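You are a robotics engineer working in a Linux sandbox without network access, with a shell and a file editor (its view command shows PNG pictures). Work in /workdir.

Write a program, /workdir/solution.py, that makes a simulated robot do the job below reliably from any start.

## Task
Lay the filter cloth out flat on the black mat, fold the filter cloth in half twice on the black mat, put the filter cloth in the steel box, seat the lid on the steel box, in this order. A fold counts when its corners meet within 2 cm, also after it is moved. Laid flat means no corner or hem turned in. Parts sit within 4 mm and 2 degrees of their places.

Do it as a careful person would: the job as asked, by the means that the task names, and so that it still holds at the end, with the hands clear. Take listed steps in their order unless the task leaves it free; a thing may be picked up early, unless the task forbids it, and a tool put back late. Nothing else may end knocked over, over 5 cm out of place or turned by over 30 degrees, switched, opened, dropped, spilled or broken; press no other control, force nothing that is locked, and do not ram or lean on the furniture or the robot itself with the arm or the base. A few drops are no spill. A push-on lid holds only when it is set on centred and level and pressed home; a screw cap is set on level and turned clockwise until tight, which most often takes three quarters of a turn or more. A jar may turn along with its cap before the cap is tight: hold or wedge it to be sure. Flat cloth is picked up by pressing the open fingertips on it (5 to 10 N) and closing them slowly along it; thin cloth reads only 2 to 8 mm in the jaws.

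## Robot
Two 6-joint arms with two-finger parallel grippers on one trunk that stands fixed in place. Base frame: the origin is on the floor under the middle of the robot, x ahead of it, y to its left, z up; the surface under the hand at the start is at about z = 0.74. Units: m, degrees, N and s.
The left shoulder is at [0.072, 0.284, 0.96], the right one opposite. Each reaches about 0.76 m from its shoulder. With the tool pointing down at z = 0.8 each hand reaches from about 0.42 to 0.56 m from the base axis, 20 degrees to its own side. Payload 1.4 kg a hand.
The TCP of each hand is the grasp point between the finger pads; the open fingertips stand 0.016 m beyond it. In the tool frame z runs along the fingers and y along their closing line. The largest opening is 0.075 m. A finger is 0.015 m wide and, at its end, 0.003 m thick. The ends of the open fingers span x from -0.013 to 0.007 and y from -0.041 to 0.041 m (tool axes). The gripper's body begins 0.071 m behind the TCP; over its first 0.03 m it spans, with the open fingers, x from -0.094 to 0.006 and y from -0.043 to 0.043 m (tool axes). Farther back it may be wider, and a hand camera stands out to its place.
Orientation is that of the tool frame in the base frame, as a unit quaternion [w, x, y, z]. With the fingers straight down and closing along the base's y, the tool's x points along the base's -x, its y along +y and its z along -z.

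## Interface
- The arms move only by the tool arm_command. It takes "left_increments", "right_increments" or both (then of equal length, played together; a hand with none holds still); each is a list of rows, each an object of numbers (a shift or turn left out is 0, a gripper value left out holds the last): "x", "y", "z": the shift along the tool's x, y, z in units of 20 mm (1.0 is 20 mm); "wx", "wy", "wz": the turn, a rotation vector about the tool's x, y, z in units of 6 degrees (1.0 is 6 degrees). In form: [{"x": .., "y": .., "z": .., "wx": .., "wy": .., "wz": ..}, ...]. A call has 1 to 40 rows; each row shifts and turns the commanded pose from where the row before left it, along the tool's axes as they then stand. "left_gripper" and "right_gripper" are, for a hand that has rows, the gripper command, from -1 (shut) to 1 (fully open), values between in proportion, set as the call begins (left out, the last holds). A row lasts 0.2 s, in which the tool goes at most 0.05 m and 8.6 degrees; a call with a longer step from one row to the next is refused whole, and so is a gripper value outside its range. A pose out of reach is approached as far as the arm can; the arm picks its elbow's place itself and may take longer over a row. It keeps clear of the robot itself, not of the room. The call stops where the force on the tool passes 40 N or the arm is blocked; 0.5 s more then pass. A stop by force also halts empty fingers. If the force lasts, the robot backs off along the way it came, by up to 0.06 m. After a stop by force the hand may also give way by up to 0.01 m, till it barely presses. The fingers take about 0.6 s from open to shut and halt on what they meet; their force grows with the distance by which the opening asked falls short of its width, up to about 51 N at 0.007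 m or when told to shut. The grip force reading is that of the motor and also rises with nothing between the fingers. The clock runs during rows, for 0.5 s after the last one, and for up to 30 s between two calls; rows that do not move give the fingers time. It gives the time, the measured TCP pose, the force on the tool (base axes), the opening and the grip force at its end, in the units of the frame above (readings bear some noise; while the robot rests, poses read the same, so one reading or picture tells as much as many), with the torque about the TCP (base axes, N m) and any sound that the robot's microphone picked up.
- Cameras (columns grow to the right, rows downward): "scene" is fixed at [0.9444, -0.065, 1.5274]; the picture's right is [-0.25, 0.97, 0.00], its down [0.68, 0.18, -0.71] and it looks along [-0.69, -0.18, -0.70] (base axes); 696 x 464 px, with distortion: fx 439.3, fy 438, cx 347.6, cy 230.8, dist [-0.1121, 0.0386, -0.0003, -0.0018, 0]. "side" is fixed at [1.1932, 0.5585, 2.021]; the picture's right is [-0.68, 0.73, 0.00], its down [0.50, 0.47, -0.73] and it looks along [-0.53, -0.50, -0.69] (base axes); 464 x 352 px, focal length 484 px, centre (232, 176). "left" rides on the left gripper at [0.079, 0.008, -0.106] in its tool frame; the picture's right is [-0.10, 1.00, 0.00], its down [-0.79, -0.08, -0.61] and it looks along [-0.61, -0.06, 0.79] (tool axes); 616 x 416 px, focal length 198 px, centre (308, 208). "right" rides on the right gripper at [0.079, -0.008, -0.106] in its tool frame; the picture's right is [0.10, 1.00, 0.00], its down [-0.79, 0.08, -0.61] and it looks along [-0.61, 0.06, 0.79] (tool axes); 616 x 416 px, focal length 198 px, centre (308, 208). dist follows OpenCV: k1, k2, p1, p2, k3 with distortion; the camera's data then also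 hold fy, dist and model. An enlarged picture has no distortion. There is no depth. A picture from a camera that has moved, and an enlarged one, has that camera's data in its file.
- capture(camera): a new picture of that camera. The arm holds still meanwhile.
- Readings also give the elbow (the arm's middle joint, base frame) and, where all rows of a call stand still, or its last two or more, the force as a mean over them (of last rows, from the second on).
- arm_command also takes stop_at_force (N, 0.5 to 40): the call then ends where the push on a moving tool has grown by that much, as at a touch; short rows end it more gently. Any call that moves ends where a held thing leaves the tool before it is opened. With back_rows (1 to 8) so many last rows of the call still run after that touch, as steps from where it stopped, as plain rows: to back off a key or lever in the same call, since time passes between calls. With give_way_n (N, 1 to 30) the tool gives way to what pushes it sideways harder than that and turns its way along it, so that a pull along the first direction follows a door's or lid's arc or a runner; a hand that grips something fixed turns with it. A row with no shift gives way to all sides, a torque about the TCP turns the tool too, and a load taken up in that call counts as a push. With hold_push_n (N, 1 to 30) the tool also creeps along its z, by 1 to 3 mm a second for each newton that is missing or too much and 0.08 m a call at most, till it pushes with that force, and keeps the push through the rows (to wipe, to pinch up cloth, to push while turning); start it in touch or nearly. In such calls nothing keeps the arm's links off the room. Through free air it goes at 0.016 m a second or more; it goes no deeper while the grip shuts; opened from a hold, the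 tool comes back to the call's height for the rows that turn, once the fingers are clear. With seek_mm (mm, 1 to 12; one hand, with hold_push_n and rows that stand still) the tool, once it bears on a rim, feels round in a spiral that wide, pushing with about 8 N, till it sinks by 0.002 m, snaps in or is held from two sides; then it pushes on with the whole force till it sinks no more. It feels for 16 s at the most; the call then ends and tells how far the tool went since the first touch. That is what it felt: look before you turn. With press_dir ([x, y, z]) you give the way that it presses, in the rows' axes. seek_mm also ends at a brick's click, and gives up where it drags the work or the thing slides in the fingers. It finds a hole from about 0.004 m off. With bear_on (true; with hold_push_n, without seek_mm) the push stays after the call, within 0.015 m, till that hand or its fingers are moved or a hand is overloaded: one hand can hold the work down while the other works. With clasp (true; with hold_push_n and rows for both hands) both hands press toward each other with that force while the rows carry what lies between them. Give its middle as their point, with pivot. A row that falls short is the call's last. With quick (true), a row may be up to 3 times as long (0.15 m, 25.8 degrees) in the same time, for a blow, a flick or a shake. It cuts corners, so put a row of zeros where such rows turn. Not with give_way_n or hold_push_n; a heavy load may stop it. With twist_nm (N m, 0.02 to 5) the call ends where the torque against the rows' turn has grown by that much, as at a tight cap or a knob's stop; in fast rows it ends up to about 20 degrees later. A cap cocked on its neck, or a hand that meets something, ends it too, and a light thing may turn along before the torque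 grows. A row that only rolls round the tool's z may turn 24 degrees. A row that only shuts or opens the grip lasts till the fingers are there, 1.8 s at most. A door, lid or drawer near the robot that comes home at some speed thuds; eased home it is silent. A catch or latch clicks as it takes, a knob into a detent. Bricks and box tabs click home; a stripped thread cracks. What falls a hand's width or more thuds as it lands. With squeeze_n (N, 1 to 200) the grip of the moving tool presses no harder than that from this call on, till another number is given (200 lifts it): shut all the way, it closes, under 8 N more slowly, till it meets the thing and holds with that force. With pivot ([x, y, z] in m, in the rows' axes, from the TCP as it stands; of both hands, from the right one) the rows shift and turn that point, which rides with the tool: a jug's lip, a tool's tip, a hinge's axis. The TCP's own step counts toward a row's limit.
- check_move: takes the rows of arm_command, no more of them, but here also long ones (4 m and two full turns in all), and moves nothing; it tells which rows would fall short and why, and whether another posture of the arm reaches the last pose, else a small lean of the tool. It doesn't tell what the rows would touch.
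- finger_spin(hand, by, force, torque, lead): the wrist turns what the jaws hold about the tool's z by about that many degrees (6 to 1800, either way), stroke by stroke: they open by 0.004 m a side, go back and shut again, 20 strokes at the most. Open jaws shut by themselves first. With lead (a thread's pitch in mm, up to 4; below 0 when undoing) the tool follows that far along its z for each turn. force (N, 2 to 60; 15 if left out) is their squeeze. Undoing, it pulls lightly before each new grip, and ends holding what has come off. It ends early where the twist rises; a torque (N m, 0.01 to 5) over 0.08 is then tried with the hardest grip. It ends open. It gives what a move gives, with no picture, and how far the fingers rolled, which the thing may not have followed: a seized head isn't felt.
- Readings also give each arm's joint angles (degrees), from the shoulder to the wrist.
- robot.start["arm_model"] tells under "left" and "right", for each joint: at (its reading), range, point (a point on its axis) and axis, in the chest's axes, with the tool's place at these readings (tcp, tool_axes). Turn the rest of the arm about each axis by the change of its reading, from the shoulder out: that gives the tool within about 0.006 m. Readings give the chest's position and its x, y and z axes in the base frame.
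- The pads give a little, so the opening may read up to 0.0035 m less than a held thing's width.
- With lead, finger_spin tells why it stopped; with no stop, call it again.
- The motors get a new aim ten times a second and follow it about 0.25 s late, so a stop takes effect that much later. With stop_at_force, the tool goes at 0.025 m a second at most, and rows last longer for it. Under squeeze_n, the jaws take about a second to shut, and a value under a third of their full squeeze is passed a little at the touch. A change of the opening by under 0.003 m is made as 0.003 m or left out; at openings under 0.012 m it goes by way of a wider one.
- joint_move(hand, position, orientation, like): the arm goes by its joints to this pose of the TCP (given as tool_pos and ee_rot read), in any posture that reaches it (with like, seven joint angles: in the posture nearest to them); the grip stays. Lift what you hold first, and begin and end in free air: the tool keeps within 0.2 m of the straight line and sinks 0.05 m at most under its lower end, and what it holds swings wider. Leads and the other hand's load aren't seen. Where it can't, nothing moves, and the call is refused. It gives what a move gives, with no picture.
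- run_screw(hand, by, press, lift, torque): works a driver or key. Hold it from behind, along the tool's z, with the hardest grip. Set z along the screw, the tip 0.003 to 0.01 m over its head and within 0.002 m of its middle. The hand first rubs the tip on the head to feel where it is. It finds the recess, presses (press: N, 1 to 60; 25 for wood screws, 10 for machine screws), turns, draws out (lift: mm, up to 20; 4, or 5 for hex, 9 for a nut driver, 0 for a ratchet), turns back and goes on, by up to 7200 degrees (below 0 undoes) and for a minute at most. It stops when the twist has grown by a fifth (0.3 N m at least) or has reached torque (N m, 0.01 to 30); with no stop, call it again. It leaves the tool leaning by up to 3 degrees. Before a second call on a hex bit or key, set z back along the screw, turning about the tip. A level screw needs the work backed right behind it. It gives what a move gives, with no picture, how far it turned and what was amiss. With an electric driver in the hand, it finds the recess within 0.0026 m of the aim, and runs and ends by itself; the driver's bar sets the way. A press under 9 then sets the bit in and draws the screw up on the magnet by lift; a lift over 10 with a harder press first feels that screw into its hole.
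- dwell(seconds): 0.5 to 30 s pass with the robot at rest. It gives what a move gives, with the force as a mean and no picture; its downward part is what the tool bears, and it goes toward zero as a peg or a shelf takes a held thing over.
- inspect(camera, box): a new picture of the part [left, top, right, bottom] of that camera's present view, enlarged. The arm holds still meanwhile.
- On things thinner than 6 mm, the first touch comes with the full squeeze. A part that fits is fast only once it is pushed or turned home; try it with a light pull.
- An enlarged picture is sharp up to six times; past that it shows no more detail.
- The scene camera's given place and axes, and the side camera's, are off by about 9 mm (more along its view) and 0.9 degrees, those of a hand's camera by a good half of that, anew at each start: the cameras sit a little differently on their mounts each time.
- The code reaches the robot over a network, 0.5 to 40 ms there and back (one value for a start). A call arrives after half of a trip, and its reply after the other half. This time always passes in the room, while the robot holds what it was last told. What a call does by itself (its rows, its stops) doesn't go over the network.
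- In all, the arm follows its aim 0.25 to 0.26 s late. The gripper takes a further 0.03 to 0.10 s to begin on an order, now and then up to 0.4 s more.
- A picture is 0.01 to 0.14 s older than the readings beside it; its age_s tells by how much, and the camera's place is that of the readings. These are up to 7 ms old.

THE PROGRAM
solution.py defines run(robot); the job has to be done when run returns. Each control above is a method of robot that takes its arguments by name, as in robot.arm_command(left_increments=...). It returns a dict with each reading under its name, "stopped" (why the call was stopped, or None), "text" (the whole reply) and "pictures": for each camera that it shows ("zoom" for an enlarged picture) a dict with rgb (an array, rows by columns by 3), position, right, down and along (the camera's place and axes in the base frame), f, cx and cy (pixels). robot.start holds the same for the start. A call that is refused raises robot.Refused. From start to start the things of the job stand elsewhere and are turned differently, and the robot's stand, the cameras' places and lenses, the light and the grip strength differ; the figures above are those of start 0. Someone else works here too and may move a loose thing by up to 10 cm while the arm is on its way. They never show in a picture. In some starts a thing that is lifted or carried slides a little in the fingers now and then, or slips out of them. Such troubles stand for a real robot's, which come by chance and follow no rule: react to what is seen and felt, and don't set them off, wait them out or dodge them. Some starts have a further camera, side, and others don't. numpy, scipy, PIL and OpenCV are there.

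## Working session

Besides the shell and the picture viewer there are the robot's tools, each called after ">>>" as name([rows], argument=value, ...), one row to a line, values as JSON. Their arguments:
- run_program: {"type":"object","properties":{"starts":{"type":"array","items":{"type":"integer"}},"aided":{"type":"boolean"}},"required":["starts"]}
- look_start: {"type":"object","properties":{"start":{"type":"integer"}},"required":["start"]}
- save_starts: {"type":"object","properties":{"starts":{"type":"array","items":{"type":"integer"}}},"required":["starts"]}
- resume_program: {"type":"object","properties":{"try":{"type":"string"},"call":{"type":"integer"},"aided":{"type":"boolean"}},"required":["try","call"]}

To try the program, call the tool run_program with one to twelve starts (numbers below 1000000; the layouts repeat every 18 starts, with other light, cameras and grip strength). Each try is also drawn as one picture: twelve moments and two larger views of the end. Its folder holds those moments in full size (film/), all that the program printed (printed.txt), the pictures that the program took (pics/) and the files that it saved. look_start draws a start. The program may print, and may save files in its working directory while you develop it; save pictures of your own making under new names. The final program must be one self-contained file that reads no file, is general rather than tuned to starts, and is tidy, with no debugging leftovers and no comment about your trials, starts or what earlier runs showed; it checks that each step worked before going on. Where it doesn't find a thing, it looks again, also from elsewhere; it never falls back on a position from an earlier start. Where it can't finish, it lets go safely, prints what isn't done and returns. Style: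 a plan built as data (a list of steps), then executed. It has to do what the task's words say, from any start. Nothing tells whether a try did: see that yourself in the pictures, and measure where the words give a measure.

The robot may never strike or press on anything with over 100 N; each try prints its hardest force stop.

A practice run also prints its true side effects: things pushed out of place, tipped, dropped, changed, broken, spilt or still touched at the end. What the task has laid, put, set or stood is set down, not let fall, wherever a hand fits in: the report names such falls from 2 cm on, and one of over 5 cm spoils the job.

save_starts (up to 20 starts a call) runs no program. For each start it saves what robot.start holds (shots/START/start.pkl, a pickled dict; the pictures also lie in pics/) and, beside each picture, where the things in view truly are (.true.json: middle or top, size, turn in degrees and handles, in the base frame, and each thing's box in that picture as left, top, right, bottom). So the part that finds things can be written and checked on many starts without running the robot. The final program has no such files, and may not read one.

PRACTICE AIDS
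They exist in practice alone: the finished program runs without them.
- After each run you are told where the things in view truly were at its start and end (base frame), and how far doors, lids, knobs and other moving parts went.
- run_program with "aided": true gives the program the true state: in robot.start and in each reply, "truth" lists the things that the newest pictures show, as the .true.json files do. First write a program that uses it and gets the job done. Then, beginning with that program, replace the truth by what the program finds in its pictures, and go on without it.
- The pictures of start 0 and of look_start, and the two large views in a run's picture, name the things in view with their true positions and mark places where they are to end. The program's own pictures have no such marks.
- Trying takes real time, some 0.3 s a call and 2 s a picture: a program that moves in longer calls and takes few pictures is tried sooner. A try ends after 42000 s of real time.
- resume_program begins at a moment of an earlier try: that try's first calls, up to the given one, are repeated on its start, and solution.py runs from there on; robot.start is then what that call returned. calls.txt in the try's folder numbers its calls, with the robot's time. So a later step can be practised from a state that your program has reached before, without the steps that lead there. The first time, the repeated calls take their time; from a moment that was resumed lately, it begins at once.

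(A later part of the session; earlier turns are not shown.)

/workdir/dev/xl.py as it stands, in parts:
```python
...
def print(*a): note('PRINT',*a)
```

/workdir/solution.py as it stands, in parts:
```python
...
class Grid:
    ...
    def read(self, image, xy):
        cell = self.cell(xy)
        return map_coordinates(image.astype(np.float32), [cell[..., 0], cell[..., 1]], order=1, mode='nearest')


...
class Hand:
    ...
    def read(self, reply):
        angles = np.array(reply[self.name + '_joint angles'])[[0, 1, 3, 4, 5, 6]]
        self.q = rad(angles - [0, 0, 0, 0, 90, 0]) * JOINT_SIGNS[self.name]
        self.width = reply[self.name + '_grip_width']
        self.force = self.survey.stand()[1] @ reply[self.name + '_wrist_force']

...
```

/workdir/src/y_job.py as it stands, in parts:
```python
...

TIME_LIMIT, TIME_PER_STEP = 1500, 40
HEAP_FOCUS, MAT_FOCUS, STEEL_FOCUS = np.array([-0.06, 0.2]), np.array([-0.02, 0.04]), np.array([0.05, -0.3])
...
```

```bash
cd /workdir && tail -5 runs/060_start244/notes.txt | cut -c1-250; python3 dev/build.py final && wc solution.py && sed -n 1,700p solution.py
```

```text
[197 0s]   stop [-95, -333, 52]
[197 0s]   stop [-135, -364, 32]
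[197 0s]   stop [-173, -396, 13]
[201 285s] towed pic200 tip [-181, -394, 10] box [-103, -317] 0 C [[-57, -229, 6], [-57, -227, 5], [-55, -229, 16], [-44, -226, 7]]
[205 288s] let go pic204 tip [-174, -381, 74] box [-103, -318] 0 C [[-56, -229, 7], [-57, -227, 5], [-55, -228, 16], [-44, -225, 8]]
  2561  15786 127498 solution.py
"""Spread a filter cloth on the mat, fold it twice, box it and seat the lid.

Lengths are in metres and angles in radians. Places are held in the mat frame:
the origin is on the floor under the mat's middle, x points to the wall, y to the left.
"""
import re
from collections import Counter, namedtuple
from contextlib import suppress
from functools import cached_property
from itertools import cycle, permutations

import cv2
import numpy as np
from scipy.interpolate import interp1d
from scipy.ndimage import gaussian_filter1d, map_coordinates, minimum_filter1d
from scipy.optimize import least_squares
from scipy.spatial.transform import Rotation

rad = np.radians
norm = np.linalg.norm

MAT_Z = 0.742
MAT_HALF = np.array([0.215, 0.200])
TABLE_SIDES = np.array([0.364, 0.455, 0.245, 0.465])
SIDE_NORMALS = np.array([[1., 0, 0], [0, 1, 0], [-1, 0, 0], [0, -1, 0]])
UP = np.array([0., 0, 1])


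class Failed(Exception):
    """A step cannot be finished."""


class Spoilt(Failed):
    """A step has failed in a way that leaves the folds in doubt."""


# ---------------------------------------------------------------- geometry

def turn(vector):
    return cv2.Rodrigues(np.asarray(vector, float))[0]


def turn_vector(matrix):
    return Rotation.from_matrix(matrix).as_rotvec()


def about_z(angle):
    return turn([0, 0, angle])


def unit(vector):
    vector = np.asarray(vector, float)
    return vector / np.maximum(norm(vector, axis=-1, keepdims=True), 1e-12)


def heading(vector):
    return np.arctan2(vector[1], vector[0])


def direction(angle):
    return np.array([np.cos(angle), np.sin(angle)])


def left_of(vector):
    return np.stack([-vector[..., 1], vector[..., 0]], -1)


def wrap(angle, period=2 * np.pi):
    return (angle + period / 2) % period - period / 2


def at(xy, height=0.0):
    """The point at this height over the mat's surface."""
    return np.array([xy[0], xy[1], MAT_Z + height])


class Square:
    """A square block: its middle, the heading of one side, half its side, and the height and slope of its top."""

    def __init__(self, middle, yaw, half, height=0.0, slope=(0.0, 0.0)):
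        self.middle, self.yaw, self.half, self.height = np.array(middle[:2]), wrap(yaw, np.pi / 2), half, height
        self.slope = np.array(slope)

    def top(self, xy):
        """The points of its top's plane over these places."""
        return np.concatenate([xy, MAT_Z + self.height + (xy - self.middle) @ self.slope[:, None]], -1)

    def local(self, points):
        return (np.asarray(points)[..., :2] - self.middle) @ about_z(self.yaw)[:2, :2]

    def corners(self):
        return self.middle + self.half * np.array([[1, 1], [-1, 1], [-1, -1], [1, -1]]) @ about_z(-self.yaw)[:2, :2]

    def outside(self, points):
        """How far the points lie outside the square, seen from above; negative inside."""
        beyond = np.abs(self.local(points)) - self.half
        return norm(np.maximum(beyond, 0), axis=-1) + np.minimum(beyond.max(-1), 0)

    def gaps(self, balls):
        """How far each ball (x, y, z, radius) is from the walls."""
        return np.hypot(self.outside(balls), np.maximum(balls[:, 2] - MAT_Z - self.height, 0)) - balls[:, 3]


# ---------------------------------------------------------------- arm kinematics

SHOULDER_OFFSET, UPPER_ARM, FOREARM, FOREARM_BEND, WRIST_LINK = 0.02, 0.264, 0.25224, rad(13.76), 0.074
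WRIST_TO_TCP = np.array([0.044, 0, 0.1663])
TCP_TO_TIP = np.array([-0.001, 0, 0.0185])
FINGERS_DOWN = np.diag([-1., 1, -1])
JOINT_LOW = rad([-140, -80, 26, -84, -80, -113])
JOINT_HIGH = rad([140, 112, 168, 84, 80, 113])


def chain(q):
    """Elbow, wrist pitch joint, wrist centre, TCP and tool axes, from the arm's foot."""
    swing = about_z(q[0])
    elbow = np.array([SHOULDER_OFFSET + UPPER_ARM * np.sin(q[1]), 0, UPPER_ARM * np.cos(q[1])])
    slope = q[1] + q[2] - FOREARM_BEND
    joint = elbow + FOREARM * np.array([np.sin(slope), 0, np.cos(slope)])
    pitch = swing @ turn([0, q[1] + q[2] + q[3] - np.pi, 0])
    axes = pitch @ turn([q[4], 0, 0]) @ about_z(q[5]) @ FINGERS_DOWN
    wrist = swing @ joint - WRIST_LINK * pitch[:, 2]
    return swing @ elbow, swing @ joint, wrist, wrist + axes @ WRIST_TO_TCP, axes


def solve_chain(tcp, axes):
    """Joint angles for a TCP pose; the elbow angle goes negative where it is too far."""
    wrist = tcp - axes @ WRIST_TO_TCP
    swing = heading(wrist)
    local = about_z(-swing) @ axes @ FINGERS_DOWN
    pitch = np.arctan2(local[0, 2], local[2, 2])
    side = -np.arcsin(np.clip(local[1, 2], -1, 1))
    roll = np.arctan2(local[1, 0], local[1, 1])
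    out = np.hypot(*wrist[:2]) + WRIST_LINK * np.sin(pitch) - SHOULDER_OFFSET
    high = wrist[2] + WRIST_LINK * np.cos(pitch)
    cosine = (out ** 2 + high ** 2 - UPPER_ARM ** 2 - FOREARM ** 2) / (2 * UPPER_ARM * FOREARM)
    bend = np.arccos(np.clip(cosine, -1, 1))
    lift = np.arctan2(out, high) - np.arctan2(FOREARM * np.sin(bend), UPPER_ARM + FOREARM * np.cos(bend))
    elbow = bend + FOREARM_BEND - max(cosine - 1, 0)
    return np.array([swing, lift, elbow, pitch + np.pi - lift - elbow, side, roll])


def stiction(q):
    """How far each joint trails its aim; the shoulder's friction grows with its load."""
    return rad([0.44, max(0.85 + 0.9 * np.sin(q[1]), 0.6), 1.1, 1.25, 1.05, 0.95])


def joint_room(q):
    """The smallest distance of any joint from the end of its working range."""
    return min((q - JOINT_LOW).min(), (JOINT_HIGH - q).min())


# ---------------------------------------------------------------- pictures

WOOD_TINT = np.array([0.225, 0.33])
CLOTH_TINT = np.array([0.06, 0.18])
GRIPPER_TINT = np.array([0.035, 0.035])
GRIPPER_OUTLINE = np.array([[-0.36, -0.22], [-0.86, 0.40], [-0.62, 0.85], [-0.45, 1.1], [0.45, 1.1],
                            [0.62, 0.85], [0.86, 0.40], [0.36, -0.22]])


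class View:
    """One picture with its lens and its camera's pose in the mat frame."""

    def __init__(self, camera, data):
        self.camera, self.rgb = camera, data['rgb']
        self.focal = np.array([data['f'], data.get('fy', data['f'])])
        self.centre = np.array([data['cx'], data['cy']])
        self.lens = np.array(data.get('dist', np.zeros(5)), float)
        self.read_place = np.array(data['position'], float)
        self.read_axes = Rotation.from_matrix(np.column_stack([data['right'], data['down'], data['along']])).as_matrix()
        self.place, self.axes = self.read_place, self.read_axes
        self.white = np.zeros(2)
        self.q, self.hidden = None, np.zeros(self.rgb.shape[:2], bool)
        self.logs = np.log(cv2.GaussianBlur(self.rgb.astype(np.float32), (0, 0), 0.8) + 4)

    def project(self, points, pose=None):
        place, axes = pose or (self.place, self.axes)
        local = (np.asarray(points, float) - place) @ axes
        flat = local[..., :2] / np.maximum(local[..., 2:], 1e-3)
        if self.lens.any():
            k1, k2, p1, p2, k3 = self.lens
            x, y = flat[..., 0], flat[..., 1]
            r2 = np.minimum(x * x + y * y, 2.0)
            gain = 1 + k1 * r2 + k2 * r2 ** 2 + k3 * r2 ** 3
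            flat = np.stack([x * gain + 2 * p1 * x * y + p2 * (r2 + 2 * x * x),
                             y * gain + p1 * (r2 + 2 * y * y) + 2 * p2 * x * y], -1)
        return flat * self.focal + self.centre

    def rays(self, pixels):
        pixels = np.asarray(pixels, float)
        flat = (pixels - self.centre) / self.focal
        if self.lens.any():
            flat = cv2.undistortPoints(flat.reshape(-1, 1, 2), np.eye(3), self.lens).reshape(flat.shape)
        return unit(np.concatenate([flat, np.ones_like(flat[..., :1])], -1) @ self.axes.T)

    def on_plane(self, pixels, z=MAT_Z):
        rays = self.rays(pixels)
        return self.place + rays * (z - self.place[2]) / np.minimum(rays[..., 2:], -1e-3)

    def inside(self, pixels, margin=1):
        height, width = self.rgb.shape[:2]
        return ((pixels > margin) & (pixels < np.array([width, height]) - margin)).all(-1)

    def sample(self, image, pixels):
        return map_coordinates(image, [pixels[..., 1] - 0.5, pixels[..., 0] - 0.5], order=1, mode='nearest')

    def tint(self):
        """Log colour ratios red/green and green/blue, free of the camera's colour cast."""
        return self.logs[..., :2] - self.logs[..., 1:] - self.white.astype(np.float32)

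    def wood(self):
        tint = self.tint()
        return (tint[..., 0] > 0.145) & (tint[..., 1] > 0.22) & (tint[..., 0] < 0.36) & (tint[..., 1] < 0.5)

    def grey(self):
        return (np.abs(self.tint() - 0.015) < 0.085).all(-1)

    def clear_of_gripper(self):
        """False where a hand camera may see its own gripper."""
        mask = np.ones(self.rgb.shape[:2], np.uint8)
        if self.q is not None:
            cv2.fillPoly(mask, [np.int32(GRIPPER_OUTLINE * self.focal + self.centre)], 0)
        return mask > 0


class Grid:
    """A raster on a level plane; rows run along x and columns along y."""

    def __init__(self, low, high, step):
        self.low, self.step = np.array(low, float), step
        self.xy = np.stack(np.meshgrid(*[np.arange(a, b, step) for a, b in zip(low, high)], indexing='ij'), -1)

    def cell(self, xy):
        return (np.asarray(xy)[..., :2] - self.low) / self.step

    def place(self, cell):
        return self.low + np.asarray(cell) * self.step

    def draw(self, view, image, z=MAT_Z, outside=0.0):
        """The image as it would look from straight above, were all of it at height z."""
        points = np.concatenate([self.xy, np.full_like(self.xy[..., :1], z)], -1)
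        pixels = (view.project(points) - 0.5).astype(np.float32)
        return cv2.remap(image.astype(np.float32), pixels[..., 0], pixels[..., 1], cv2.INTER_LINEAR,
                         borderValue=(outside,) * 3)

    def read(self, image, xy):
        cell = self.cell(xy)
        return map_coordinates(image.astype(np.float32), [cell[..., 0], cell[..., 1]], order=1, mode='nearest')


def match_mat(view, grid):
    """How well the view shows a dark mat on a wooden table at best, with the mat's middle and turn for that."""
    wood = view.wood()
    dark = view.grey() & (view.logs[..., 1] < np.median(view.logs[..., 1][wood]) - 0.4)
    wood, dark = grid.draw(view, wood), grid.draw(view, dark)
    best = (-np.inf,)
    for angle in rad(np.arange(-80, 81, 2.5)):
        xy = Grid((-0.62, -0.62), (0.625, 0.625), 0.01).xy @ about_z(angle)[:2, :2]
        beyond = (xy @ SIDE_NORMALS[:, :2].T - TABLE_SIDES).max(-1)
        mat = (np.abs(xy) < MAT_HALF).all(-1)
        wood_shape = ((beyond < 0) & ~mat) * 1.0 - 2.0 * mat - 1.0 * ((beyond > 0.02) & (beyond < 0.08))
        score = (cv2.matchTemplate(wood, np.float32(wood_shape), cv2.TM_CCORR)
                 + cv2.matchTemplate(dark, np.float32(mat), cv2.TM_CCORR))
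        cell = np.unravel_index(score.argmax(), score.shape)
        if score[cell] > best[0]:
            best = (score[cell], grid.place(np.array(cell) + 62), angle)
    return best


def find_mat(view):
    """The mat's middle and turn in the base frame; the camera's colour cast is set by the tint that proves to be wood."""
    grid = Grid((-0.5, -1.2), (1.4, 1.0), 0.01)
    tints = grid.draw(view, view.tint(), outside=-9)[45:135, 50:180].reshape(-1, 2)
    counts, a, b = np.histogram2d(*tints.T, bins=30, range=[[0.05, 0.45], [0.15, 0.55]])
    counts = cv2.GaussianBlur(counts, (0, 0), 1)
    peaks = np.argwhere((counts == cv2.dilate(counts, np.ones((5, 5)))) & (counts > 5))
    for i, j in sorted(peaks, key=lambda peak: -counts[tuple(peak)]):
        view.white = np.array([a[i:i + 2].mean(), b[j:j + 2].mean()]) - WOOD_TINT
        score, *mat = match_mat(view, grid)
        if score > 2000:
            return mat
    return None


def measure_white(view):
    """Set the view's colour cast from what it shows of the mat and the table; False if too little."""
    xy = Grid((-0.24, -0.45), (0.35, 0.45), 0.01).xy.reshape(-1, 2)
    pixels = view.project(np.c_[xy, np.full(len(xy), MAT_Z)])
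    seen = view.inside(pixels)
    xy, (columns, rows) = xy[seen], pixels[seen].astype(int).T
    tint, clear = view.tint()[rows, columns], view.clear_of_gripper()[rows, columns]
    on_mat = (np.abs(xy) < MAT_HALF - 0.02).all(1) & view.grey()[rows, columns] & clear
    on_wood = (np.abs(xy) > MAT_HALF + 0.02).any(1) & view.wood()[rows, columns]
    casts = np.vstack([tint[on_mat], tint[on_wood] - WOOD_TINT])
    if len(casts) < 150:
        return False
    view.white = view.white + np.median(casts, 0)
    return True


def find_sides(view, reach, table):
    """Points on the sides of the mat (0-3) and the table (4-7), each with its pixel and normal."""
    redness = np.exp(view.logs[..., 0] - view.white[0]) - np.exp(view.logs[..., 2] + view.white[1])
    wood, grey = view.wood().astype(np.float32), view.grey().astype(np.float32)
    clear = view.clear_of_gripper().astype(np.float32)
    steps = np.arange(-reach - 4, reach + 4.1, 0.5)
    found = []
    for side in range(8):
        sides, z = (np.tile(MAT_HALF, 2), MAT_Z) if side < 4 else (table, MAT_Z - 0.002)
        outward, along = SIDE_NORMALS[side % 4], SIDE_NORMALS[(side + 1) % 4]
        if side >= 4 and view.place @ outward > sides[side % 4] - 0.01:
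            continue
        spots = np.linspace(0.015 - sides[(side + 3) % 4], sides[(side + 1) % 4] - 0.015, 32)
        points = outward * sides[side % 4] + spots[:, None] * along + z * UP
        pixels = view.project(points)
        normals = left_of(unit(view.project(points + 1e-3 * along) - pixels))
        to_wood = view.project(points + 1e-3 * outward * (1 if side < 4 else -1)) - pixels
        normals *= np.sign((to_wood * normals).sum(1))[:, None]
        lines = pixels[:, None] + steps[:, None] * normals[:, None]
        value, is_wood, is_grey, usable = (view.sample(image, lines) for image in (redness, wood, grey, clear))
        usable = usable * view.inside(lines)
        fit = is_wood[:, 14:] * is_grey[:, :-14] * usable[:, 14:] * usable[:, :-14]
        rise = (value[:, 8:-6] - value[:, 6:-8]) * (fit > 0.7) / (1 + (steps[7:-7] / reach) ** 2)
        for i in np.flatnonzero((rise.max(1) > 2) & ((points - view.place) @ view.axes[:, 2] > 0.05)):
            k = rise[i].argmax() + 7
            ramp = value[i, k - 5:k + 6]
            if ramp[-1] - ramp[0] > 15:
                offset = steps[k - 5] + 0.5 * (((ramp[-1] - ramp) / (ramp[-1] - ramp[0])).sum() - 0.5)
                found.append(np.r_[side, points[i], pixels[i] + offset * normals[i], normals[i]])
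    return np.array(found).reshape(-1, 8)


# ---------------------------------------------------------------- self-calibration
< truncated lines 342-413 >
... = self.tool_pose(view.camera, view.q, x)
        place, camera_axes = self.mount_pose(view.camera, x)
        return tcp + axes @ place, axes @ camera_axes

    def view(self, camera, data):
        view = View(camera, data)
        view.white = self.white.get(camera, np.zeros(2))
        if camera in HANDS:
            place, camera_axes = self.mount[camera]
            axes = view.read_axes @ camera_axes.T
            view.q = solve_chain(view.read_place - axes @ place - self.foot[camera], axes)
        view.place, view.axes = self.camera_pose(view, self.x)
        return view

    def slopes(self, function, names):
        """How a function of the estimate changes with the named parts of it."""
        slopes = np.zeros((len(function(self.x)), len(self.x)))
        for i in np.concatenate([self.part[name] for name in names]):
            step = np.eye(len(self.x))[i] * 1e-5
            slopes[:, i] = (function(self.x + step) - function(self.x - step)) / 2e-5
        return slopes

    def absorb(self, slopes, before, change, after):
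        """Take in that a linear function of the estimate, spread as before, proved to be change, spread as after."""
        gain = self.covariance @ slopes.T @ np.linalg.inv(before)
        self.x = self.x + gain @ change
        self.covariance = self.covariance - gain @ (before - after) @ gain.T

    def register(self, view):
        """Fit the view's pose to the sides of the mat and the table, and learn from it."""
        place, axes, table = view.place, view.axes, self.x[self.part['table']]

        def deviation(x):
            other_place, other_axes = self.camera_pose(view, x)
            return np.r_[other_place - place, turn_vector(other_axes @ axes.T), x[self.part['table']] - table]

        def pose(change):
            return place + change[:3], turn(change[3:6]) @ axes

        slopes = self.slopes(deviation, ('stand', 'table', view.camera))
        play = [0.0002] * 3 + [rad(0.01)] * 3 if view.q is None else [0.0012] * 3 + [rad(0.2)] * 3
        before = slopes @ self.covariance @ slopes.T + np.diag(np.r_[play, [0.001] * 4] ** 2)
        spread = np.sqrt(before.diagonal())
        widest = np.clip(2.5 * view.focal[0] * (spread[:3].max() / (place[2] - MAT_Z) + spread[3:6].max()), 6, 26)
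        change = np.zeros(10)
        for reach in (widest, widest / 2.5, 3):
            view.place, view.axes = pose(change)
            found = find_sides(view, round(reach), table + change[6:])
            if len(found) < 15:
                view.place, view.axes = place, axes
                return False
            side, found_at = found[:, 0].astype(int), change[6:].copy()

            def residuals(trial):
                moved = ((side >= 4) * (trial[6:] - found_at)[side % 4])[:, None] * SIDE_NORMALS[side % 4]
                return ((view.project(found[:, 1:4] + moved, pose(trial)) - found[:, 4:6]) * found[:, 6:]).sum(1)

            change, after = robust_fit(residuals, before, change, max(reach / 5, 0.8))
        if np.median(np.abs(residuals(change))) > 0.7 or change @ np.linalg.solve(before, change) > 45:
            view.place, view.axes = place, axes
            return False
        self.absorb(slopes, before, change, after)
        view.place, view.axes = pose(change)
        return True

    def register_fingers(self, name, views):
        """Learn where a hand's camera sits from the open fingers, which stay dark in every view."""
        view = views[0]
        bright = np.max([v.logs[..., 1] for v in views], 0)

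        def ends(x):
            return view.project(FINGER_ENDS, self.mount_pose(name, x)).ravel()

        seen = []
        for u, v in ends(self.x).reshape(2, 2).astype(int):
            patch = cv2.resize(np.exp(bright[v - 20:v + 40, u - 24:u + 24]), None, fx=4, fy=4,
                               interpolation=cv2.INTER_CUBIC)
            dark, light = np.percentile(patch[160:], 10), np.median(patch[:80])
            _, labels, stats, _ = cv2.connectedComponentsWithStats(np.uint8(patch < 0.55 * dark + 0.45 * light))
            if light < 1.6 * dark or len(stats) < 2:
                return False
            rows, columns = np.nonzero(labels == 1 + stats[1:, cv2.CC_STAT_AREA].argmax())
            if rows.min() == 0:
                return False
            seen += [u - 24 + (columns[rows < rows.min() + 6].mean() + 0.5) / 4, v - 20 + rows.min() / 4 - 0.5]
        slopes, noise = self.slopes(ends, (name,)), np.eye(4) * 0.8 ** 2
        before = slopes @ self.covariance @ slopes.T
        share = before @ np.linalg.inv(before + noise)
        surprise = seen - ends(self.x)
        if surprise @ np.linalg.solve(before + noise, surprise) > 30:
            return False
        self.absorb(slopes, before, share @ surprise, before - share @ before)
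        return True


# ---------------------------------------------------------------- motion

JOINT_SIGNS = {'left': np.array([-1, 1, 1, 1, 1, 1]), 'right': np.array([1, 1, 1, 1, -1, -1])}
JOINT_STIFFNESS = np.array([80., 80, 80, 10, 10, 10])
JOINT_EASE = np.array([1, 1, 1, 0.5, 0.3, 0.3])
OPEN = 0.075
ROW_TIME = 0.2
GRIPPER_BALLS = np.array([[-0.044, 0, -0.12, 0.04], [-0.066, 0, -0.085, 0.045], [-0.022, 0, -0.085, 0.045],
                          [0.04, 0, -0.105, 0.014], [0.085, 0, -0.112, 0.021], [-0.02, 0, -0.045, 0.032],
                          [-0.008, 0, -0.015, 0.02], [-0.003, 0, 0.005, 0.012]])
PLATE = np.array([[-0.09, -0.432, 0.795], [0.161, 0.432, 0.858]])
PLATE_MARGINS = np.array([0.017, 0.015, 0.017, 0.017, 0.034, 0.035, 0.015, 0.016, 0.038, 0.038, 0.048])
ARM_GAP = 0.02
ELBOW_SPARE = rad(37)


def grip_axes(facing, tilt=0.0, tilt_heading=None):
    """Tool axes with the camera looking along facing, and the fingers tilted toward tilt_heading."""
    toward = facing if tilt_heading is None else tilt_heading
    return turn(-tilt * np.r_[left_of(direction(toward)), 0]) @ about_z(facing) @ FINGERS_DOWN


def gap_between(balls, others):
    return (norm(balls[:, None, :3] - others[:, :3], axis=2) - balls[:, 3:] - others[:, 3]).min()


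def tip_jacobian(q):
    def tip(angles):
        tcp, axes = chain(angles)[3:]
        return tcp + axes @ TCP_TO_TIP
    return np.array([(tip(q + 1e-4 * e) - tip(q)) / 1e-4 for e in np.eye(6)]).T


class Hand:
    """One arm, addressed by the true pose of the point between its fingertips."""

    def __init__(self, name, survey, start, obstacles):
        self.name, self.survey, self.obstacles = name, survey, obstacles
        self.read(start)
        self.aim = self.q.copy()
        self.goal = self.q.copy()
        self.load, self.support, self.burden = np.zeros(6), np.zeros(6), 0.0
        self.opening, self.astray = OPEN, False

    def read(self, reply):
        angles = np.array(reply[self.name + '_joint angles'])[[0, 1, 3, 4, 5, 6]]
        self.q = rad(angles - [0, 0, 0, 0, 90, 0]) * JOINT_SIGNS[self.name]
        self.width = reply[self.name + '_grip_width']
        self.force = self.survey.stand()[1] @ reply[self.name + '_wrist_force']

    @property
    def foot(self):
        return self.survey.foot_pose(self.name)[0]

    def pose(self, q=None):
        tcp, axes = self.survey.tool_pose(self.name, self.q if q is None else q)
        return tcp + axes @ TCP_TO_TIP, axes

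    @property
    def tip(self):
        return self.pose()[0]

    def joints(self, tip, axes):
        return self.survey.joints_for(self.name, tip - axes @ TCP_TO_TIP, axes)

    def crowding(self, q):
        """How far each part of the hand intrudes on the room kept round the robot, the table and the things on it."""
        balls = self.balls(q)[-11:]
        shift, swing = self.survey.stand()
        centres = (balls[:, :3] - shift) @ swing
        gaps = [norm(centres - np.clip(centres, *PLATE), axis=1) - balls[:, 3] - PLATE_MARGINS,
                norm(balls[3:, :2] - self.foot[:2], axis=1) - balls[3:, 3] - 0.07,
                balls[:-3, 2] - balls[:-3, 3] - MAT_Z - 0.015]
        gaps += [thing.gaps(balls[:-2]) - 0.013 for thing in self.obstacles.values()]
        return np.maximum(-np.concatenate(gaps), 0)

    def can_take(self, q, intrusion=0.0):
        return joint_room(q) > rad(2) and self.crowding(q).max() <= intrusion

    def reach(self, tip, axes, guess=None, hinge=None):
        """Joint angles that put the fingertips there, the axes turned as little as need be, and that about the hinge."""
        def misfit(q):
            place, actual = self.pose(q)
            error = turn_vector(actual @ axes.T)
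            error = error if hinge is None else error - 0.7 * (error @ hinge) * hinge
            return np.r_[(place - tip) / 0.0005, error / rad(10), self.crowding(q) / 0.001]

        low, high = JOINT_LOW + rad(2), JOINT_HIGH - rad(2)
        low[2] = np.interp(tip[2] - MAT_Z, [0.035, 0.08], [low[2], ELBOW_SPARE + rad(2)])
        q = self.joints(tip, axes)
        guess = q if guess is None else guess
        if self.can_take(q) and q[2] > low[2] and abs(q[5] - guess[5]) < np.pi:
            return q
        return least_squares(misfit, np.clip(guess, low + 0.01, high - 0.01), bounds=(low, high), ftol=1e-3,
                             max_nfev=60).x

    def shifted(self, q, tip):
        """Joint angles near these that bring the fingertips to this place nearby."""
        for _ in range(3):
            slopes = self.survey.foot_pose(self.name)[1] @ tip_jacobian(q) * JOINT_EASE
            step = slopes.T @ np.linalg.solve(slopes @ slopes.T + 1e-4 * np.eye(3), tip - self.pose(q)[0])
            q = np.clip(q + JOINT_EASE * step, JOINT_LOW - rad(2), JOINT_HIGH + rad(2))
        return q

    def outward(self, xy):
        return heading(np.asarray(xy)[:2] - self.foot[:2])

    def balls(self, q=None):
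        """Balls (x, y, z, radius) that cover the arm; the last eight are the hand."""
        q = (self.q if q is None else q) + self.survey.x[self.survey.part[self.name]][:6]
        elbow, joint, wrist, tcp, axes = chain(q)
        motor = wrist + 0.055 * np.cross(about_z(q[0])[:, 1], unit(joint - wrist))
        centres = np.vstack([np.linspace(0 * elbow, elbow, 6), np.linspace(elbow, joint, 6), wrist, motor,
                             tcp + GRIPPER_BALLS[:, :3] @ axes.T])
        foot, lean = self.survey.foot_pose(self.name)
        return np.c_[foot + centres @ lean.T, np.r_[np.full(14, 0.042), GRIPPER_BALLS[:, 3]]]

    def fingers(self, q, opening):
        """Balls that cover the fingers at this opening."""
        tip, axes = self.pose(q)
        return np.array([np.r_[tip + axes @ [x, side * (opening / 2 + y), z], radius] for side in (1, -1)
                         for x, y, z, radius in ((0, 0, -0.006, 0.008), (-0.004, 0.002, -0.024, 0.012),
                                                 (-0.01, 0.004, -0.045, 0.018))])

    def bearing(self, force, q=None):
        """The joint offsets with which the fingertips exert this force."""
        return tip_jacobian(self.q if q is None else q).T @ (self.survey.stand()[1].T @ force) / JOINT_STIFFNESS

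    def aims_along(self, path, load):
        """Joint aims that make the sticking joints follow the path, bear the hand's burden and end with this load."""
        usual = stiction(self.q)
        lead = np.clip(self.aim - self.q - self.load - self.support, -1.8 * usual, 1.8 * usual)
        ways = first_ways = np.sign(lead)
        surplus = np.maximum(np.abs(lead) - usual, -rad(0.15)) * (np.abs(lead) > 0.6 * usual) * (not self.load.any())
        driven, last, aims = np.zeros(6, bool), self.q, []
        for k, q in enumerate(path):
            moves, presses = np.abs(q - last) > rad(0.1), np.abs(load) > 0.5 * usual
            ways = np.where(presses, np.sign(load), np.where(moves, np.sign(q - last), ways))
            driven, last = driven | moves | presses, np.where(moves, q, last)
            kept = (ways == first_ways) * (np.abs(q - self.q) < rad(15)) * ~presses
            lead = lead + driven * np.clip(ways * (stiction(q) + kept * surplus) - lead, -rad(1.6), rad(1.6))
            share = min((k + 1) / max(len(path) - 1, 1), 1)
            self.support = self.bearing(self.burden * UP, q) if self.burden else np.zeros(6)
            aims.append(q + lead + self.support + self.load + share * (load - self.load))
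        return aims


def row_between(before, after):
    """The row that leads from one set of joint angles to another."""
    (tcp, axes), (next_tcp, next_axes) = chain(before)[3:], chain(after)[3:]
    numbers = np.r_[axes.T @ (next_tcp - tcp) / 0.02, turn_vector(axes.T @ next_axes) / rad(6)]
    return dict(zip(('x', 'y', 'z', 'wx', 'wy', 'wz'), numbers.tolist()))


def row_length(before, after):
    """That row's share of the longest step allowed."""
    numbers = list(row_between(before, after).values())
    return max(norm(numbers[:3]) * 0.02 / 0.049, norm(numbers[3:]) * 6 / 8.4)


def short_steps(before, after):
    """The way between two sets of joint angles for each hand, cut into steps that a row can make."""
    parts = int(np.ceil(max(row_length(a, b) for a, b in zip(before, after))))
    if parts <= 1:
        return [after]
    stops = np.linspace(before, after, parts + 1)
    return [step for a, b in zip(stops, stops[1:]) for step in short_steps(a, b)]


def paced(path):
    """The path (steps by hands by joints), slowed where it is fast and eased in and out."""
    briskest = np.interp(path[1:, :, 2:3], rad([40, 70]), rad([6, 13]))  # a stretched arm shakes
    lengths = np.maximum([max(map(row_length, before, after)) for before, after in zip(path, path[1:])],
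                         (np.abs(np.diff(path, axis=0)) / briskest).max((1, 2)))
    gone = np.cumsum(lengths) - lengths / 2
    allowed = np.minimum(np.sqrt(0.04 + np.minimum(0.5 * gone, 0.22 * (lengths.sum() - gone))), 0.86)
    times = np.r_[0, np.cumsum(np.maximum(lengths / allowed, 1))]
    return interp1d(times, path, axis=0)(np.linspace(0, times[-1], int(np.ceil(times[-1] - 0.01)) + 1))


class Rig:
    """Both arms and all cameras."""

    def __init__(self, robot, survey):
        self.robot, self.survey, self.obstacles, self.time = robot, survey, {}, 0.0
        self.left, self.right = self.hands = [Hand(name, survey, robot.start, self.obstacles) for name in HANDS]

    def other(self, hand):
        return self.right if hand is self.left else self.left

    def hidden(self, view):
        """Where the robot may stand between the camera and the table."""
        mask = np.uint8(~view.clear_of_gripper())
        shift, swing = self.survey.stand()
        plate = np.array([[x, y, z] for x in np.linspace(*PLATE[:, 0], 3) for y in np.linspace(*PLATE[:, 1], 9)
                          for z in PLATE[:, 2]]) @ swing.T + shift
        plate = plate[(plate - view.place) @ view.axes[:, 2] > 0.05]
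        if len(plate):
            cv2.fillConvexPoly(mask, cv2.convexHull(np.int32(view.project(plate))), 1)
        for hand in self.hands:
```

```bash
cd /workdir && sed -i 's/^TIME_LIMIT, TIME_PER_STEP = 1500, 40/TIME_LIMIT, TIME_PER_STEP = 700, 40/' src/y_job.py && python3 dev/build.py final && cat > dev/lint.py <<'EOF'
import ast,re,builtins
src=open('/workdir/solution.py').read(); T=ast.parse(src)
words=re.findall(r'[A-Za-z_]\w*',src)
from collections import Counter
N=Counter(words)
for n in ast.walk(T):
    if isinstance(n,(ast.FunctionDef,ast.ClassDef)) and N[n.name]<2 and not n.name.startswith('__') and n.name!='run': print('unused def',n.name)
top=set()
for n in T.body:
    if isinstance(n,(ast.FunctionDef,ast.ClassDef)): top.add(n.name)
    elif isinstance(n,(ast.Import,ast.ImportFrom)):
        for a in n.names:
            nm=(a.asname or a.name); top.add(nm)
            if N[nm]<2: print('unused import',nm)
    else:
        for m in ast.walk(n):
            if isinstance(m,ast.Name) and isinstance(m.ctx,ast.Store):
                top.add(m.id)
                if N[m.id]<2: print('unused const',m.id)
def fn(f):
    st={m.id for m in ast.walk(f) if isinstance(m,ast.Name) and isinstance(m.ctx,ast.Store)}
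    args={a.arg for m in ast.walk(f) if isinstance(m,ast.arguments) for a in m.args+m.kwonlyargs+[x for x in(m.vararg,m.kwarg) if x]}
    inner={m.name for m in ast.walk(f) if isinstance(m,ast.FunctionDef)}|{m.name for m in ast.walk(f) if isinstance(m,ast.ExceptHandler)}
    ld={m.id for m in ast.walk(f) if isinstance(m,ast.Name) and isinstance(m.ctx,ast.Load)}
    for v in (st|args)-ld-{'_','self'}: print('unused local',f.name,v)
    for v in ld-st-args-inner-top-set(dir(builtins)): print('UNDEFINED',f.name,v)
for n in T.body:
    for f in ([n] if isinstance(n,ast.FunctionDef) else [m for m in n.body if isinstance(m,ast.FunctionDef)] if isinstance(n,ast.ClassDef) else []): fn(f)
attrs=Counter(m.attr for m in ast.walk(T) if isinstance(m,ast.Attribute) and isinstance(m.ctx,ast.Load))
for a in {m.attr for m in ast.walk(T) if isinstance(m,ast.Attribute) and isinstance(m.ctx,ast.Store)}:
    if not attrs[a]: print('unread attr',a)
for i,l in enumerate(src.split('\n')):
    if len(l)>125: print('long',i+1,len(l))
    if re.search(r'\b(note|stage\w*|open|pickle)\(',l) or ('#' in l and '# ---' not in l): print(i+1,l.strip()[:150])
EOF
python3 dev/lint.py
```

```text
unused const CLOTH_TINT
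unused local amiss rig
unused local amiss rig
unused local fold_again cost
unread attr force
unread attr layers
672 briskest = np.interp(path[1:, :, 2:3], rad([40, 70]), rad([6, 13]))  # a stretched arm shakes
long 1673 129
```

```bash
cd /workdir && grep -n "CLOTH_TINT\|\.force\b\|\.layers\|def amiss" src/*.py | cut -c1-200; sed -n 1673p solution.py; cat src/g_cloth_hands.py
```

```text
src/b_pictures.py:6:CLOTH_TINT = np.array([0.06, 0.18])
src/d_motion.py:51:        self.force = self.survey.stand()[1] @ reply[self.name + '_wrist_force']
src/g_cloth_hands.py:55:        self.hand, self.bisector, self.layers, self.least_tilt = hand, bisector, layers, least_tilt
src/g_cloth_hands.py:133:    def amiss(self, rig):
src/g_cloth_hands.py:201:    def amiss(self, rig):
src/g_cloth_hands.py:221:    def amiss(self, rig):
src/g_cloth_hands.py:296:        note(*[f'press {s.hand.name[0]} {(s.xy * 1e3).round()} in {np.degrees(heading(s.inward)):.0f} face {np.degrees(s.facing):.0f} tilt {np.degrees(s.tilt):.0f} z{(s.hand.t
        if not any(hand.can_take(hand.joints(corner, grip_axes(hand.outward(corner), tilt)), 0.01) for tilt in rad([0, 20, 40])):


# ---------------------------------------------------------------- handling the cloth

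CLOTH_SIDE = 0.318
LAYER = 0.002
SCOOP_OPENINGS = {1: 0.034, 2: 0.04}
SCOOP_STEPS = {1: 0.0013, 2: 0.0024}
SCOOP_LEADS = {1: 0.0, 2: 0.008}
SCOOP_DEPTH = 0.62
JAW_SPEED = 0.026
PRESS_FORCE = 2.0
HOVER = 0.09
HOLDING = 0.0011
DOUBLED = 0.00205


def side_of(hand):
    return 1 if hand.name == 'left' else -1


def upright(hand, tip, facing=None, tilt=0.0):
    """Joint angles for this place with the fingers pointing down as nearly as they can, facing so or as now."""
    way = hand.outward(tip)
    roll = np.clip(hand.q[5] if facing is None else facing - way, JOINT_LOW[5], JOINT_HIGH[5])
    guess = np.r_[hand.joints(tip, grip_axes(way, tilt))[:5], roll]
    return hand.reach(tip, grip_axes(way + roll, tilt, way), guess, np.r_[left_of(direction(way)), 0])


def watch_pose(hand, xy):
    """A pose high by the shoulder from which the hand's camera sees this place clear of the fingers."""
    way, far = hand.outward(xy), norm(xy - hand.foot[:2])
    tilt = np.clip(np.arctan2(far - 0.13, 0.45) - rad(8), rad(12), rad(45))
    return upright(hand, at(hand.foot[:2] + 0.24 * direction(way), 0.33), way, tilt)


def park_pose(hand):
    """A pose off to the arm's own side, out of the other's way and of the cameras' view."""
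    way = hand.outward((0, 0)) / 4 + side_of(hand) * rad(55)
    return upright(hand, at(hand.foot[:2] + 0.27 * direction(way), 0.3), way, rad(20))


def tipped(toward, angle):
    """The turn that tips this level direction downward."""
    return turn(np.r_[left_of(toward), 0] * angle)


class Scoop:
    """A grasp in which one finger holds the cloth down and the other sweeps a corner over the mat up against it."""

    press, aims, across, thinnest = 3.0, 2, 0.0, HOLDING
    margin, narrowest, slide, parallax = 0.006, 0.014, 0.85, 0.0025

    def __init__(self, hand, xy, bisector, layers, swing, side, least_tilt):
        self.hand, self.bisector, self.layers, self.least_tilt = hand, bisector, layers, least_tilt
        self.opening, self.step, self.lead = SCOOP_OPENINGS[layers], SCOOP_STEPS[layers], SCOOP_LEADS[layers]
        self.swing = swing
        self.inward = direction(heading(bisector) + self.across + swing)
        self.facing = hand.outward(xy) + wrap(heading(self.inward) + side * np.pi / 2 - hand.outward(xy))
        self.aim_at(xy)

    def aim_at(self, xy):
        """Take this as the place to be grasped, and tilt the fingers until the arm has room to spare there."""
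        self.xy = xy
        for tilt in np.arange(self.least_tilt, rad(49), rad(2)):
            elbow = self.tilt_by(tilt)
            if self.possible and elbow > ELBOW_SPARE + np.interp(tilt, rad([38, 44]), [rad(5), 0]):
                break
        self.possible = self.possible and self.clearance() > 0.004
        self.balls = self.hand.balls(self.q)
        self.cost = (self.tilt / rad(30)) ** 2 + (self.swing / rad(25)) ** 2

    def tilt_by(self, tilt):
        """Grasp with the fingers so tilted; how far the elbow is still bent then."""
        hand, self.tilt, self.axes = self.hand, tilt, grip_axes(self.facing, tilt)
        self.place()
        self.q = hand.joints(at(self.middle), self.leaning(0))
        lifted = hand.joints(at(self.pinch, 0.015), self.leaning(1))
        self.possible = hand.can_take(self.q) and joint_room(lifted) > rad(2)
        return min(self.q[2], lifted[2])

    def clearance(self):
        """How far the open fingers stay from the things on the table."""
        fingers = self.hand.fingers(self.q, self.opening)
        return min((thing.gaps(fingers).min() for thing in self.hand.obstacles.values()), default=np.inf)

    def place(self):
        """Set where the open fingers come down, and where they meet."""
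        heel = min(self.tilt / rad(12), 1) * 0.008 * direction(self.facing)
        self.middle = (self.xy + heel + self.inward * (self.opening / 2 - self.margin)
                       + self.opening / 2 * (self.bisector - self.inward * (self.inward @ self.bisector)))
        self.pinch = self.middle + self.opening / 2 * self.inward

    @property
    def home(self):
        """Where the shut jaws put the corner back as it lay."""
        return self.xy + SCOOP_DEPTH * self.opening * self.bisector

    def leaning(self, shut):
        """Axes that keep the outer finger on the mat and the inner one on the cloth when the jaws are so far shut."""
        return tipped(self.inward, -self.step / max((1 - shut) * self.opening, self.narrowest)) @ self.axes

    def pose(self, height, xy=None, shut=0.0):
        drop = self.step * min((1 - shut) * self.opening / self.narrowest, 1)
        tip = at(self.middle if xy is None else xy, height + 0.005 * np.sin(self.tilt) + drop / 2)
        return self.hand.reach(tip, self.leaning(shut), self.q, self.axes[:, 1])

    def sighted(self, view, within):
        """Where a view from close by shows the place to be taken; None if it is not there."""
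        outline = cloth_outline([view])
        if not len(outline.points):
            return None
        corners = [corner.handle for corner in outline.corners if corner.inward @ self.bisector > 0.3]
        places = sorted(corners, key=lambda xy: norm(xy - self.xy)) + [outline.points[outline.nearest(self.xy)]]
        return next((xy for xy in places if norm(xy - self.xy) < within), None)

    def aimed(self, view, within):
        """Aim anew by a view from close by, which shows a tip that stands up farther off than it is."""
        xy, away = self.sighted(view, within), left_of(self.bisector)
        away = away if away @ direction(self.facing) > 0 else -away
        if xy is None:
            return False
        tilt = self.tilt
        self.aim_at(xy - max((xy - self.xy) @ away - self.parallax, 0) * away)
        if not self.hand.can_take(self.q):
            self.tilt_by(tilt)
            self.q = self.hand.reach(at(self.middle), self.leaning(0))
        return norm(self.hand.pose(self.q)[0] - at(self.middle)) < 0.005 and self.clearance() > 0

    def miss(self):
        return self.hand.tip[:2] - self.middle

    def amiss(self, rig):
        return not -0.007 < self.miss() @ self.inward < 0.004 or norm(self.miss()) > 0.008

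    def sweeping(self, shares):
        """Joint aims with which the sticking joints slide the fingers to their meeting place, as the jaws shut so far."""
        hand, start = self.hand, self.hand.tip[:2]
        path = np.array([self.pose(-0.003, start + shut * (self.pinch - start), shut) for shut in shares])
        moves, usual = path[-1] - path[0], stiction(hand.q)
        ways = np.where(np.abs(moves) > rad(0.5), np.sign(moves), np.sign(hand.aim - hand.q))
        pull = hand.bearing(np.r_[self.inward, 0])
        pull = pull * self.lead / norm(hand.pose(hand.q + pull)[0] - hand.tip)
        hand.goal, hand.load = path[-1], hand.load + pull
        return list(path + hand.load + ways * usual * np.where(ways * hand.load < 0, self.slide, 1))

    def lifting(self, stops):
        """Joint angles for stops that are so far inward of the pinch, so high, and point so far toward the cloth."""
        route = [self.hand.q]
        for inward, height, lean in stops:
            route.append(self.hand.reach(at(self.pinch + inward * self.bisector, height),
                                         tipped(self.bisector, -rad(lean)) @ self.axes, route[-1], self.axes[:, 0]))
        return route[1:]

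    def hem(self, toward):
        """The heading of the corner's hem that runs more nearly that way."""
        angle = wrap(heading(toward) - heading(self.bisector))
        return heading(toward) - angle + np.copysign(np.pi / 4, angle)

    def carrying(self, hem, yaw, over, bend):
        """Axes that keep a line of this heading level, the cloth yawed, turned over about it and bent at the tips."""
        body = left_of(direction(hem)) * np.sign(left_of(direction(hem)) @ self.bisector)
        return about_z(yaw) @ tipped(body, over) @ tipped(self.inward, bend - np.pi / 2) @ self.axes


class TipScoop(Scoop):
    """A scoop of a square corner whose tip is turned in."""

    def sighted(self, view, within):
        outline = cloth_outline([view])
        corner = outline.square_corner(outline.nearest(self.xy)) if len(outline.points) > 200 else None
        if corner and corner.doubt < 20 and norm(corner.handle - self.xy) < within:
            return corner.handle
        return super().sighted(view, within)


class EdgeScoop(Scoop):
    """A scoop of a place on the cloth's edge, the bisector standing square to it."""

    def sighted(self, view, within):
        outline = cloth_outline([view])
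        xy = outline.crossing(self.xy, self.bisector) if len(outline.points) else None
        return xy if xy is not None and norm(xy - self.xy) < within else None


class Pinch(Scoop):
    """A grasp in which both fingers press on the cloth, either side of the bisector, and gather it up."""

    press, aims, across, inset, parallax = 7.0, 1, np.pi / 2, 0.05, np.inf

    def place(self):
        self.middle = self.pinch = self.xy + self.inset * self.bisector
        self.step = 0.0


class LinePinch(Pinch, EdgeScoop):
    """A pinch at the end of a printed line."""

    aims, inset = 4, 0.018

    def amiss(self, rig):
        """Whether the fingertips, where they have come down, are off the edge or off the line between them."""
        across, tip = left_of(self.bisector), self.hand.tip
        line = printed_line([rig.glance(self.hand)], tip[:2], self.bisector, (0.0, 0.02), tip[2] - MAT_Z, 0.009)
        note('   line', self.hand.name[0], None if line is None else np.array([(line - self.xy) @ across, (tip[:2] - line) @ across]))
        if line is not None:
            self.xy = self.xy + ((line - self.xy) @ across) * across
            self.place()
        return not -0.007 < self.miss() @ self.bisector < 0.004 or abs(self.miss() @ across) > 0.0015


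class Straddle(Pinch):
    """A grasp in which the fingers stand on the mat, either side of a corner, and gather all its layers."""

    press, aims, inset = 4.0, 2, 0.02

    def place(self):
        super().place()
        self.opening = OPEN

    def amiss(self, rig):
        return norm(self.miss()) > 0.005


class Stroke(Scoop):
    """A press on the top layer, from which the fingertips draw it along the bisector."""

    press, aims = 2.0, 1

    def place(self):
        self.middle = self.pinch = self.xy
        self.opening, self.step, self.lead = 0.018, 0.0, 0.0

    def draw(self, rig, length):
        """Aim farther and farther along, until the fingertips have slid so far; then lift them."""
        hand, start, ahead = self.hand, self.hand.tip[:2], length
        while (left := length - (hand.tip[:2] - start) @ self.bisector) > 0.0015 and ahead < length + 0.03:
            self.pinch, ahead = start + ahead * self.bisector, ahead + max(0.6 * left, 0.002)
            rig.command({hand: list(np.linspace(hand.aim, self.sweeping([0, 1])[-1], 4)[1:])})
            note('   drawn', np.array([(hand.tip[:2] - start) @ self.bisector, (hand.tip[:2] - start) @ left_of(self.bisector), hand.tip[2] - MAT_Z]))
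        rig.line({hand: [self.pose(0.04, hand.tip[:2])]}, speed=0.08)


def scoop_options(hand, corner, layers=1, tilts=(0,), swings=(0, 15, -15, 30, -30), kind=Scoop):
    """The scoops of this corner that the hand can make, the easiest first."""
    options = [kind(hand, corner.xy, corner.inward, layers, rad(swing), side, rad(tilt))
               for swing in swings for side in (1, -1) for tilt in tilts]
    return sorted((scoop for scoop in options if scoop.possible), key=lambda scoop: scoop.cost)


def touch_down(rig, scoops):
    """Set the open fingertips on their places, again where they miss."""
    rig.line({s.hand: [s.pose(0.024)] for s in scoops}, rows=3)
    astray, leads = scoops, dict.fromkeys(scoops, 0.0)
    for left in reversed(range(scoops[0].aims)):
        rig.line({s.hand: [s.pose(0.009, s.middle + leads[s])] for s in astray}, rows=2)
        rig.line({s.hand: [s.pose(-0.003, s.middle + leads[s])] for s in astray}, speed=0.02,
                 loads={s.hand: s.hand.bearing(-s.press * UP) for s in astray})
        note(' miss', *[np.array([s.miss() @ s.bisector, s.miss() @ left_of(s.bisector)]) for s in astray])
        astray = [s for s in astray if s.amiss(rig)]
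        if not left or not astray:
            break
        leads = {s: leads[s] - 0.7 * s.miss() for s in astray}
        rig.line({s.hand: [s.pose(0.02, s.middle + leads[s])] for s in astray}, rows=2)


def sweep(rig, scoops):
    """Shut the jaws slowly while each hand follows the place where its fingers are to meet."""
    closed = JAW_SPEED * ROW_TIME * np.arange(max(s.opening for s in scoops) / JAW_SPEED / ROW_TIME + 2)
    aims = {s.hand: s.sweeping(np.minimum(closed / s.opening, 1)) for s in scoops}
    rig.command({hand: list(np.linspace(hand.aim, path[0], 3)[1:]) for hand, path in aims.items()})
    stage_scoop('ready', scoops)
    rig.command({hand: path[1:] for hand, path in aims.items()}, **rig.set_jaws(dict.fromkeys(aims, 0.0)), squeeze_n=30)
    if max(hand.width for hand in aims) > 0.006:
        rig.rest(0.5)
    note('  swept', *[f'w{s.hand.width * 1e4:.0f} lag {(s.pinch - s.hand.tip[:2]) @ s.inward * 1e3:.0f} z{(s.hand.tip[2] - MAT_Z) * 1e3:.1f}' for s in scoops])
    stage_scoop('shut', scoops)
    for scoop in scoops:
        scoop.pinch = scoop.hand.tip[:2]
    rig.line({s.hand: [s.pose(0.016, s.pinch, 1)] for s in scoops}, speed=0.1)


def take(rig, scoops, within=0.025):
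    """Look closely, set the open fingers down and sweep the cloth up; whether all hands hold it."""
    idle = {hand: park_pose(hand) for hand in rig.hands if all(s.hand is not hand for s in scoops) and hand.opening}
    for tried, steeper in enumerate((1.0, 1.4, 0.5)):
        if not rig.travel({s.hand: s.pose(HOVER) for s in scoops} | idle, openings={s.hand: s.opening for s in scoops}):
            return False
        idle = {}
        for scoop in scoops:
            scoop.step *= steeper
            if not scoop.aimed(rig.look(scoop.hand.name), within + 0.01 * tried):
                note('aim failed')
                return False
        touch_down(rig, scoops)
        note(*[f'press {s.hand.name[0]} {(s.xy * 1e3).round()} in {np.degrees(heading(s.inward)):.0f} face {np.degrees(s.facing):.0f} tilt {np.degrees(s.tilt):.0f} z{(s.hand.tip[2] - MAT_Z) * 1e3:.0f} off {s.miss() @ s.bisector * 1e3:.0f},{s.miss() @ left_of(s.bisector) * 1e3:.0f} F{s.hand.force[2]:.0f} step {s.step * 1e3:.1f} |' for s in scoops])
        stage_scoop('down', scoops)
        sweep(rig, scoops)
        stage_scoop('held', scoops)
        scoops = [s for s in scoops if s.hand.width < s.thinnest]
        if not scoops:
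            return True
        rig.line({s.hand: [s.pose(0.008, s.home, 1)] for s in scoops}, speed=0.05)
        let_go(rig, [scoop.hand for scoop in scoops])
    return False


def left_behind(rig, scoop, beyond):
    """Whether a layer sticks out so far beyond the outer finger, now that the hand has lifted the corner."""
    view, (tip, axes) = rig.glance(scoop.hand), scoop.hand.pose()
    outer = -axes[:, 1] * np.sign(scoop.axes[:2, 1] @ scoop.inward)
    edge = largest_patch(cloth_pixels(view))[0][:, ::-1]
    stage_left(scoop, ((view.rays(edge) - unit(tip - view.place)) @ outer).max(initial=0))
    return ((view.rays(edge) - unit(tip - view.place)) @ outer > beyond).sum() > 5


def lay_back(rig, scoops):
    """Put scooped corners back where they lay."""
    rig.line({s.hand: [s.pose(0.035, s.pinch, 1), s.pose(0.01, s.home, 1)] for s in scoops}, speed=0.1)
    let_go(rig, [scoop.hand for scoop in scoops])


def let_go(rig, hands, opening=0.018):
    """Open the fingers a little and draw them back off the cloth."""
    rig.grip(dict.fromkeys(hands, opening), rows=2)
    routes = {}
    for hand in hands:
        tip, axes = hand.pose()
        routes[hand] = [hand.reach(tip - back * axes[:, 2] + up * UP, axes, hand.q)
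                        for back, up in ((0.024, 0.006), (0.04, 0.03))]
    rig.line(routes, speed=0.12)


def pinch_anywhere(rig, outline):
    """Pinch the cloth up where it is deepest and a hand gets at it; that hand, or None."""
    depth = cv2.distanceTransform(np.uint8(outline.mask), cv2.DIST_L2, 3)[::12, ::12]
    cells = np.argwhere(depth > 8)
    for xy in TABLE_GRID.place(12 * cells[np.argsort(-depth[tuple(cells.T)])])[:80]:
        hand = min(rig.hands, key=lambda hand: norm(xy - hand.foot[:2]))
        low, high = (upright(hand, at(xy, height), hand.outward(xy)) for height in (0.002, 0.12))
        clear = all(thing.gaps(hand.fingers(low, 0.04)).min() > 0.006 for thing in rig.obstacles.values())
        if clear and not rig.obstacles['lid'].outside(xy) < 0 and norm(hand.pose(low)[0] - at(xy)) < 0.006:
            rig.travel({hand: high, rig.other(hand): park_pose(rig.other(hand))}, openings={hand: 0.04})
            rig.line({hand: [upright(hand, at(xy, 0.03))]}, speed=0.12)
            rig.line({hand: [low]}, speed=0.03, loads={hand: hand.bearing(-PRESS_FORCE * UP, low)})
            rig.grip({hand: 0.0}, rows=9, squeeze_n=30)
            rig.line({hand: [high]}, speed=0.12)
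            return hand if hand.width > HOLDING else None
    return None


def put_down(rig):
    """Lower whatever the hands still hold to just over the mat, and let it go."""
    for hand in rig.hands:
        if hand.opening == 0 and hand.width > HOLDING and hand.tip[2] > MAT_Z + 0.04:
            side = side_of(hand)
            place = np.clip(hand.tip[:2] * [1, side], [-0.12, 0.08], [0.05, 0.14]) * [1, side]
            rig.line({hand: [upright(hand, at(place, 0.015))]}, speed=0.15)
        if hand.opening == 0:
            let_go(rig, [hand], 0.03)
```

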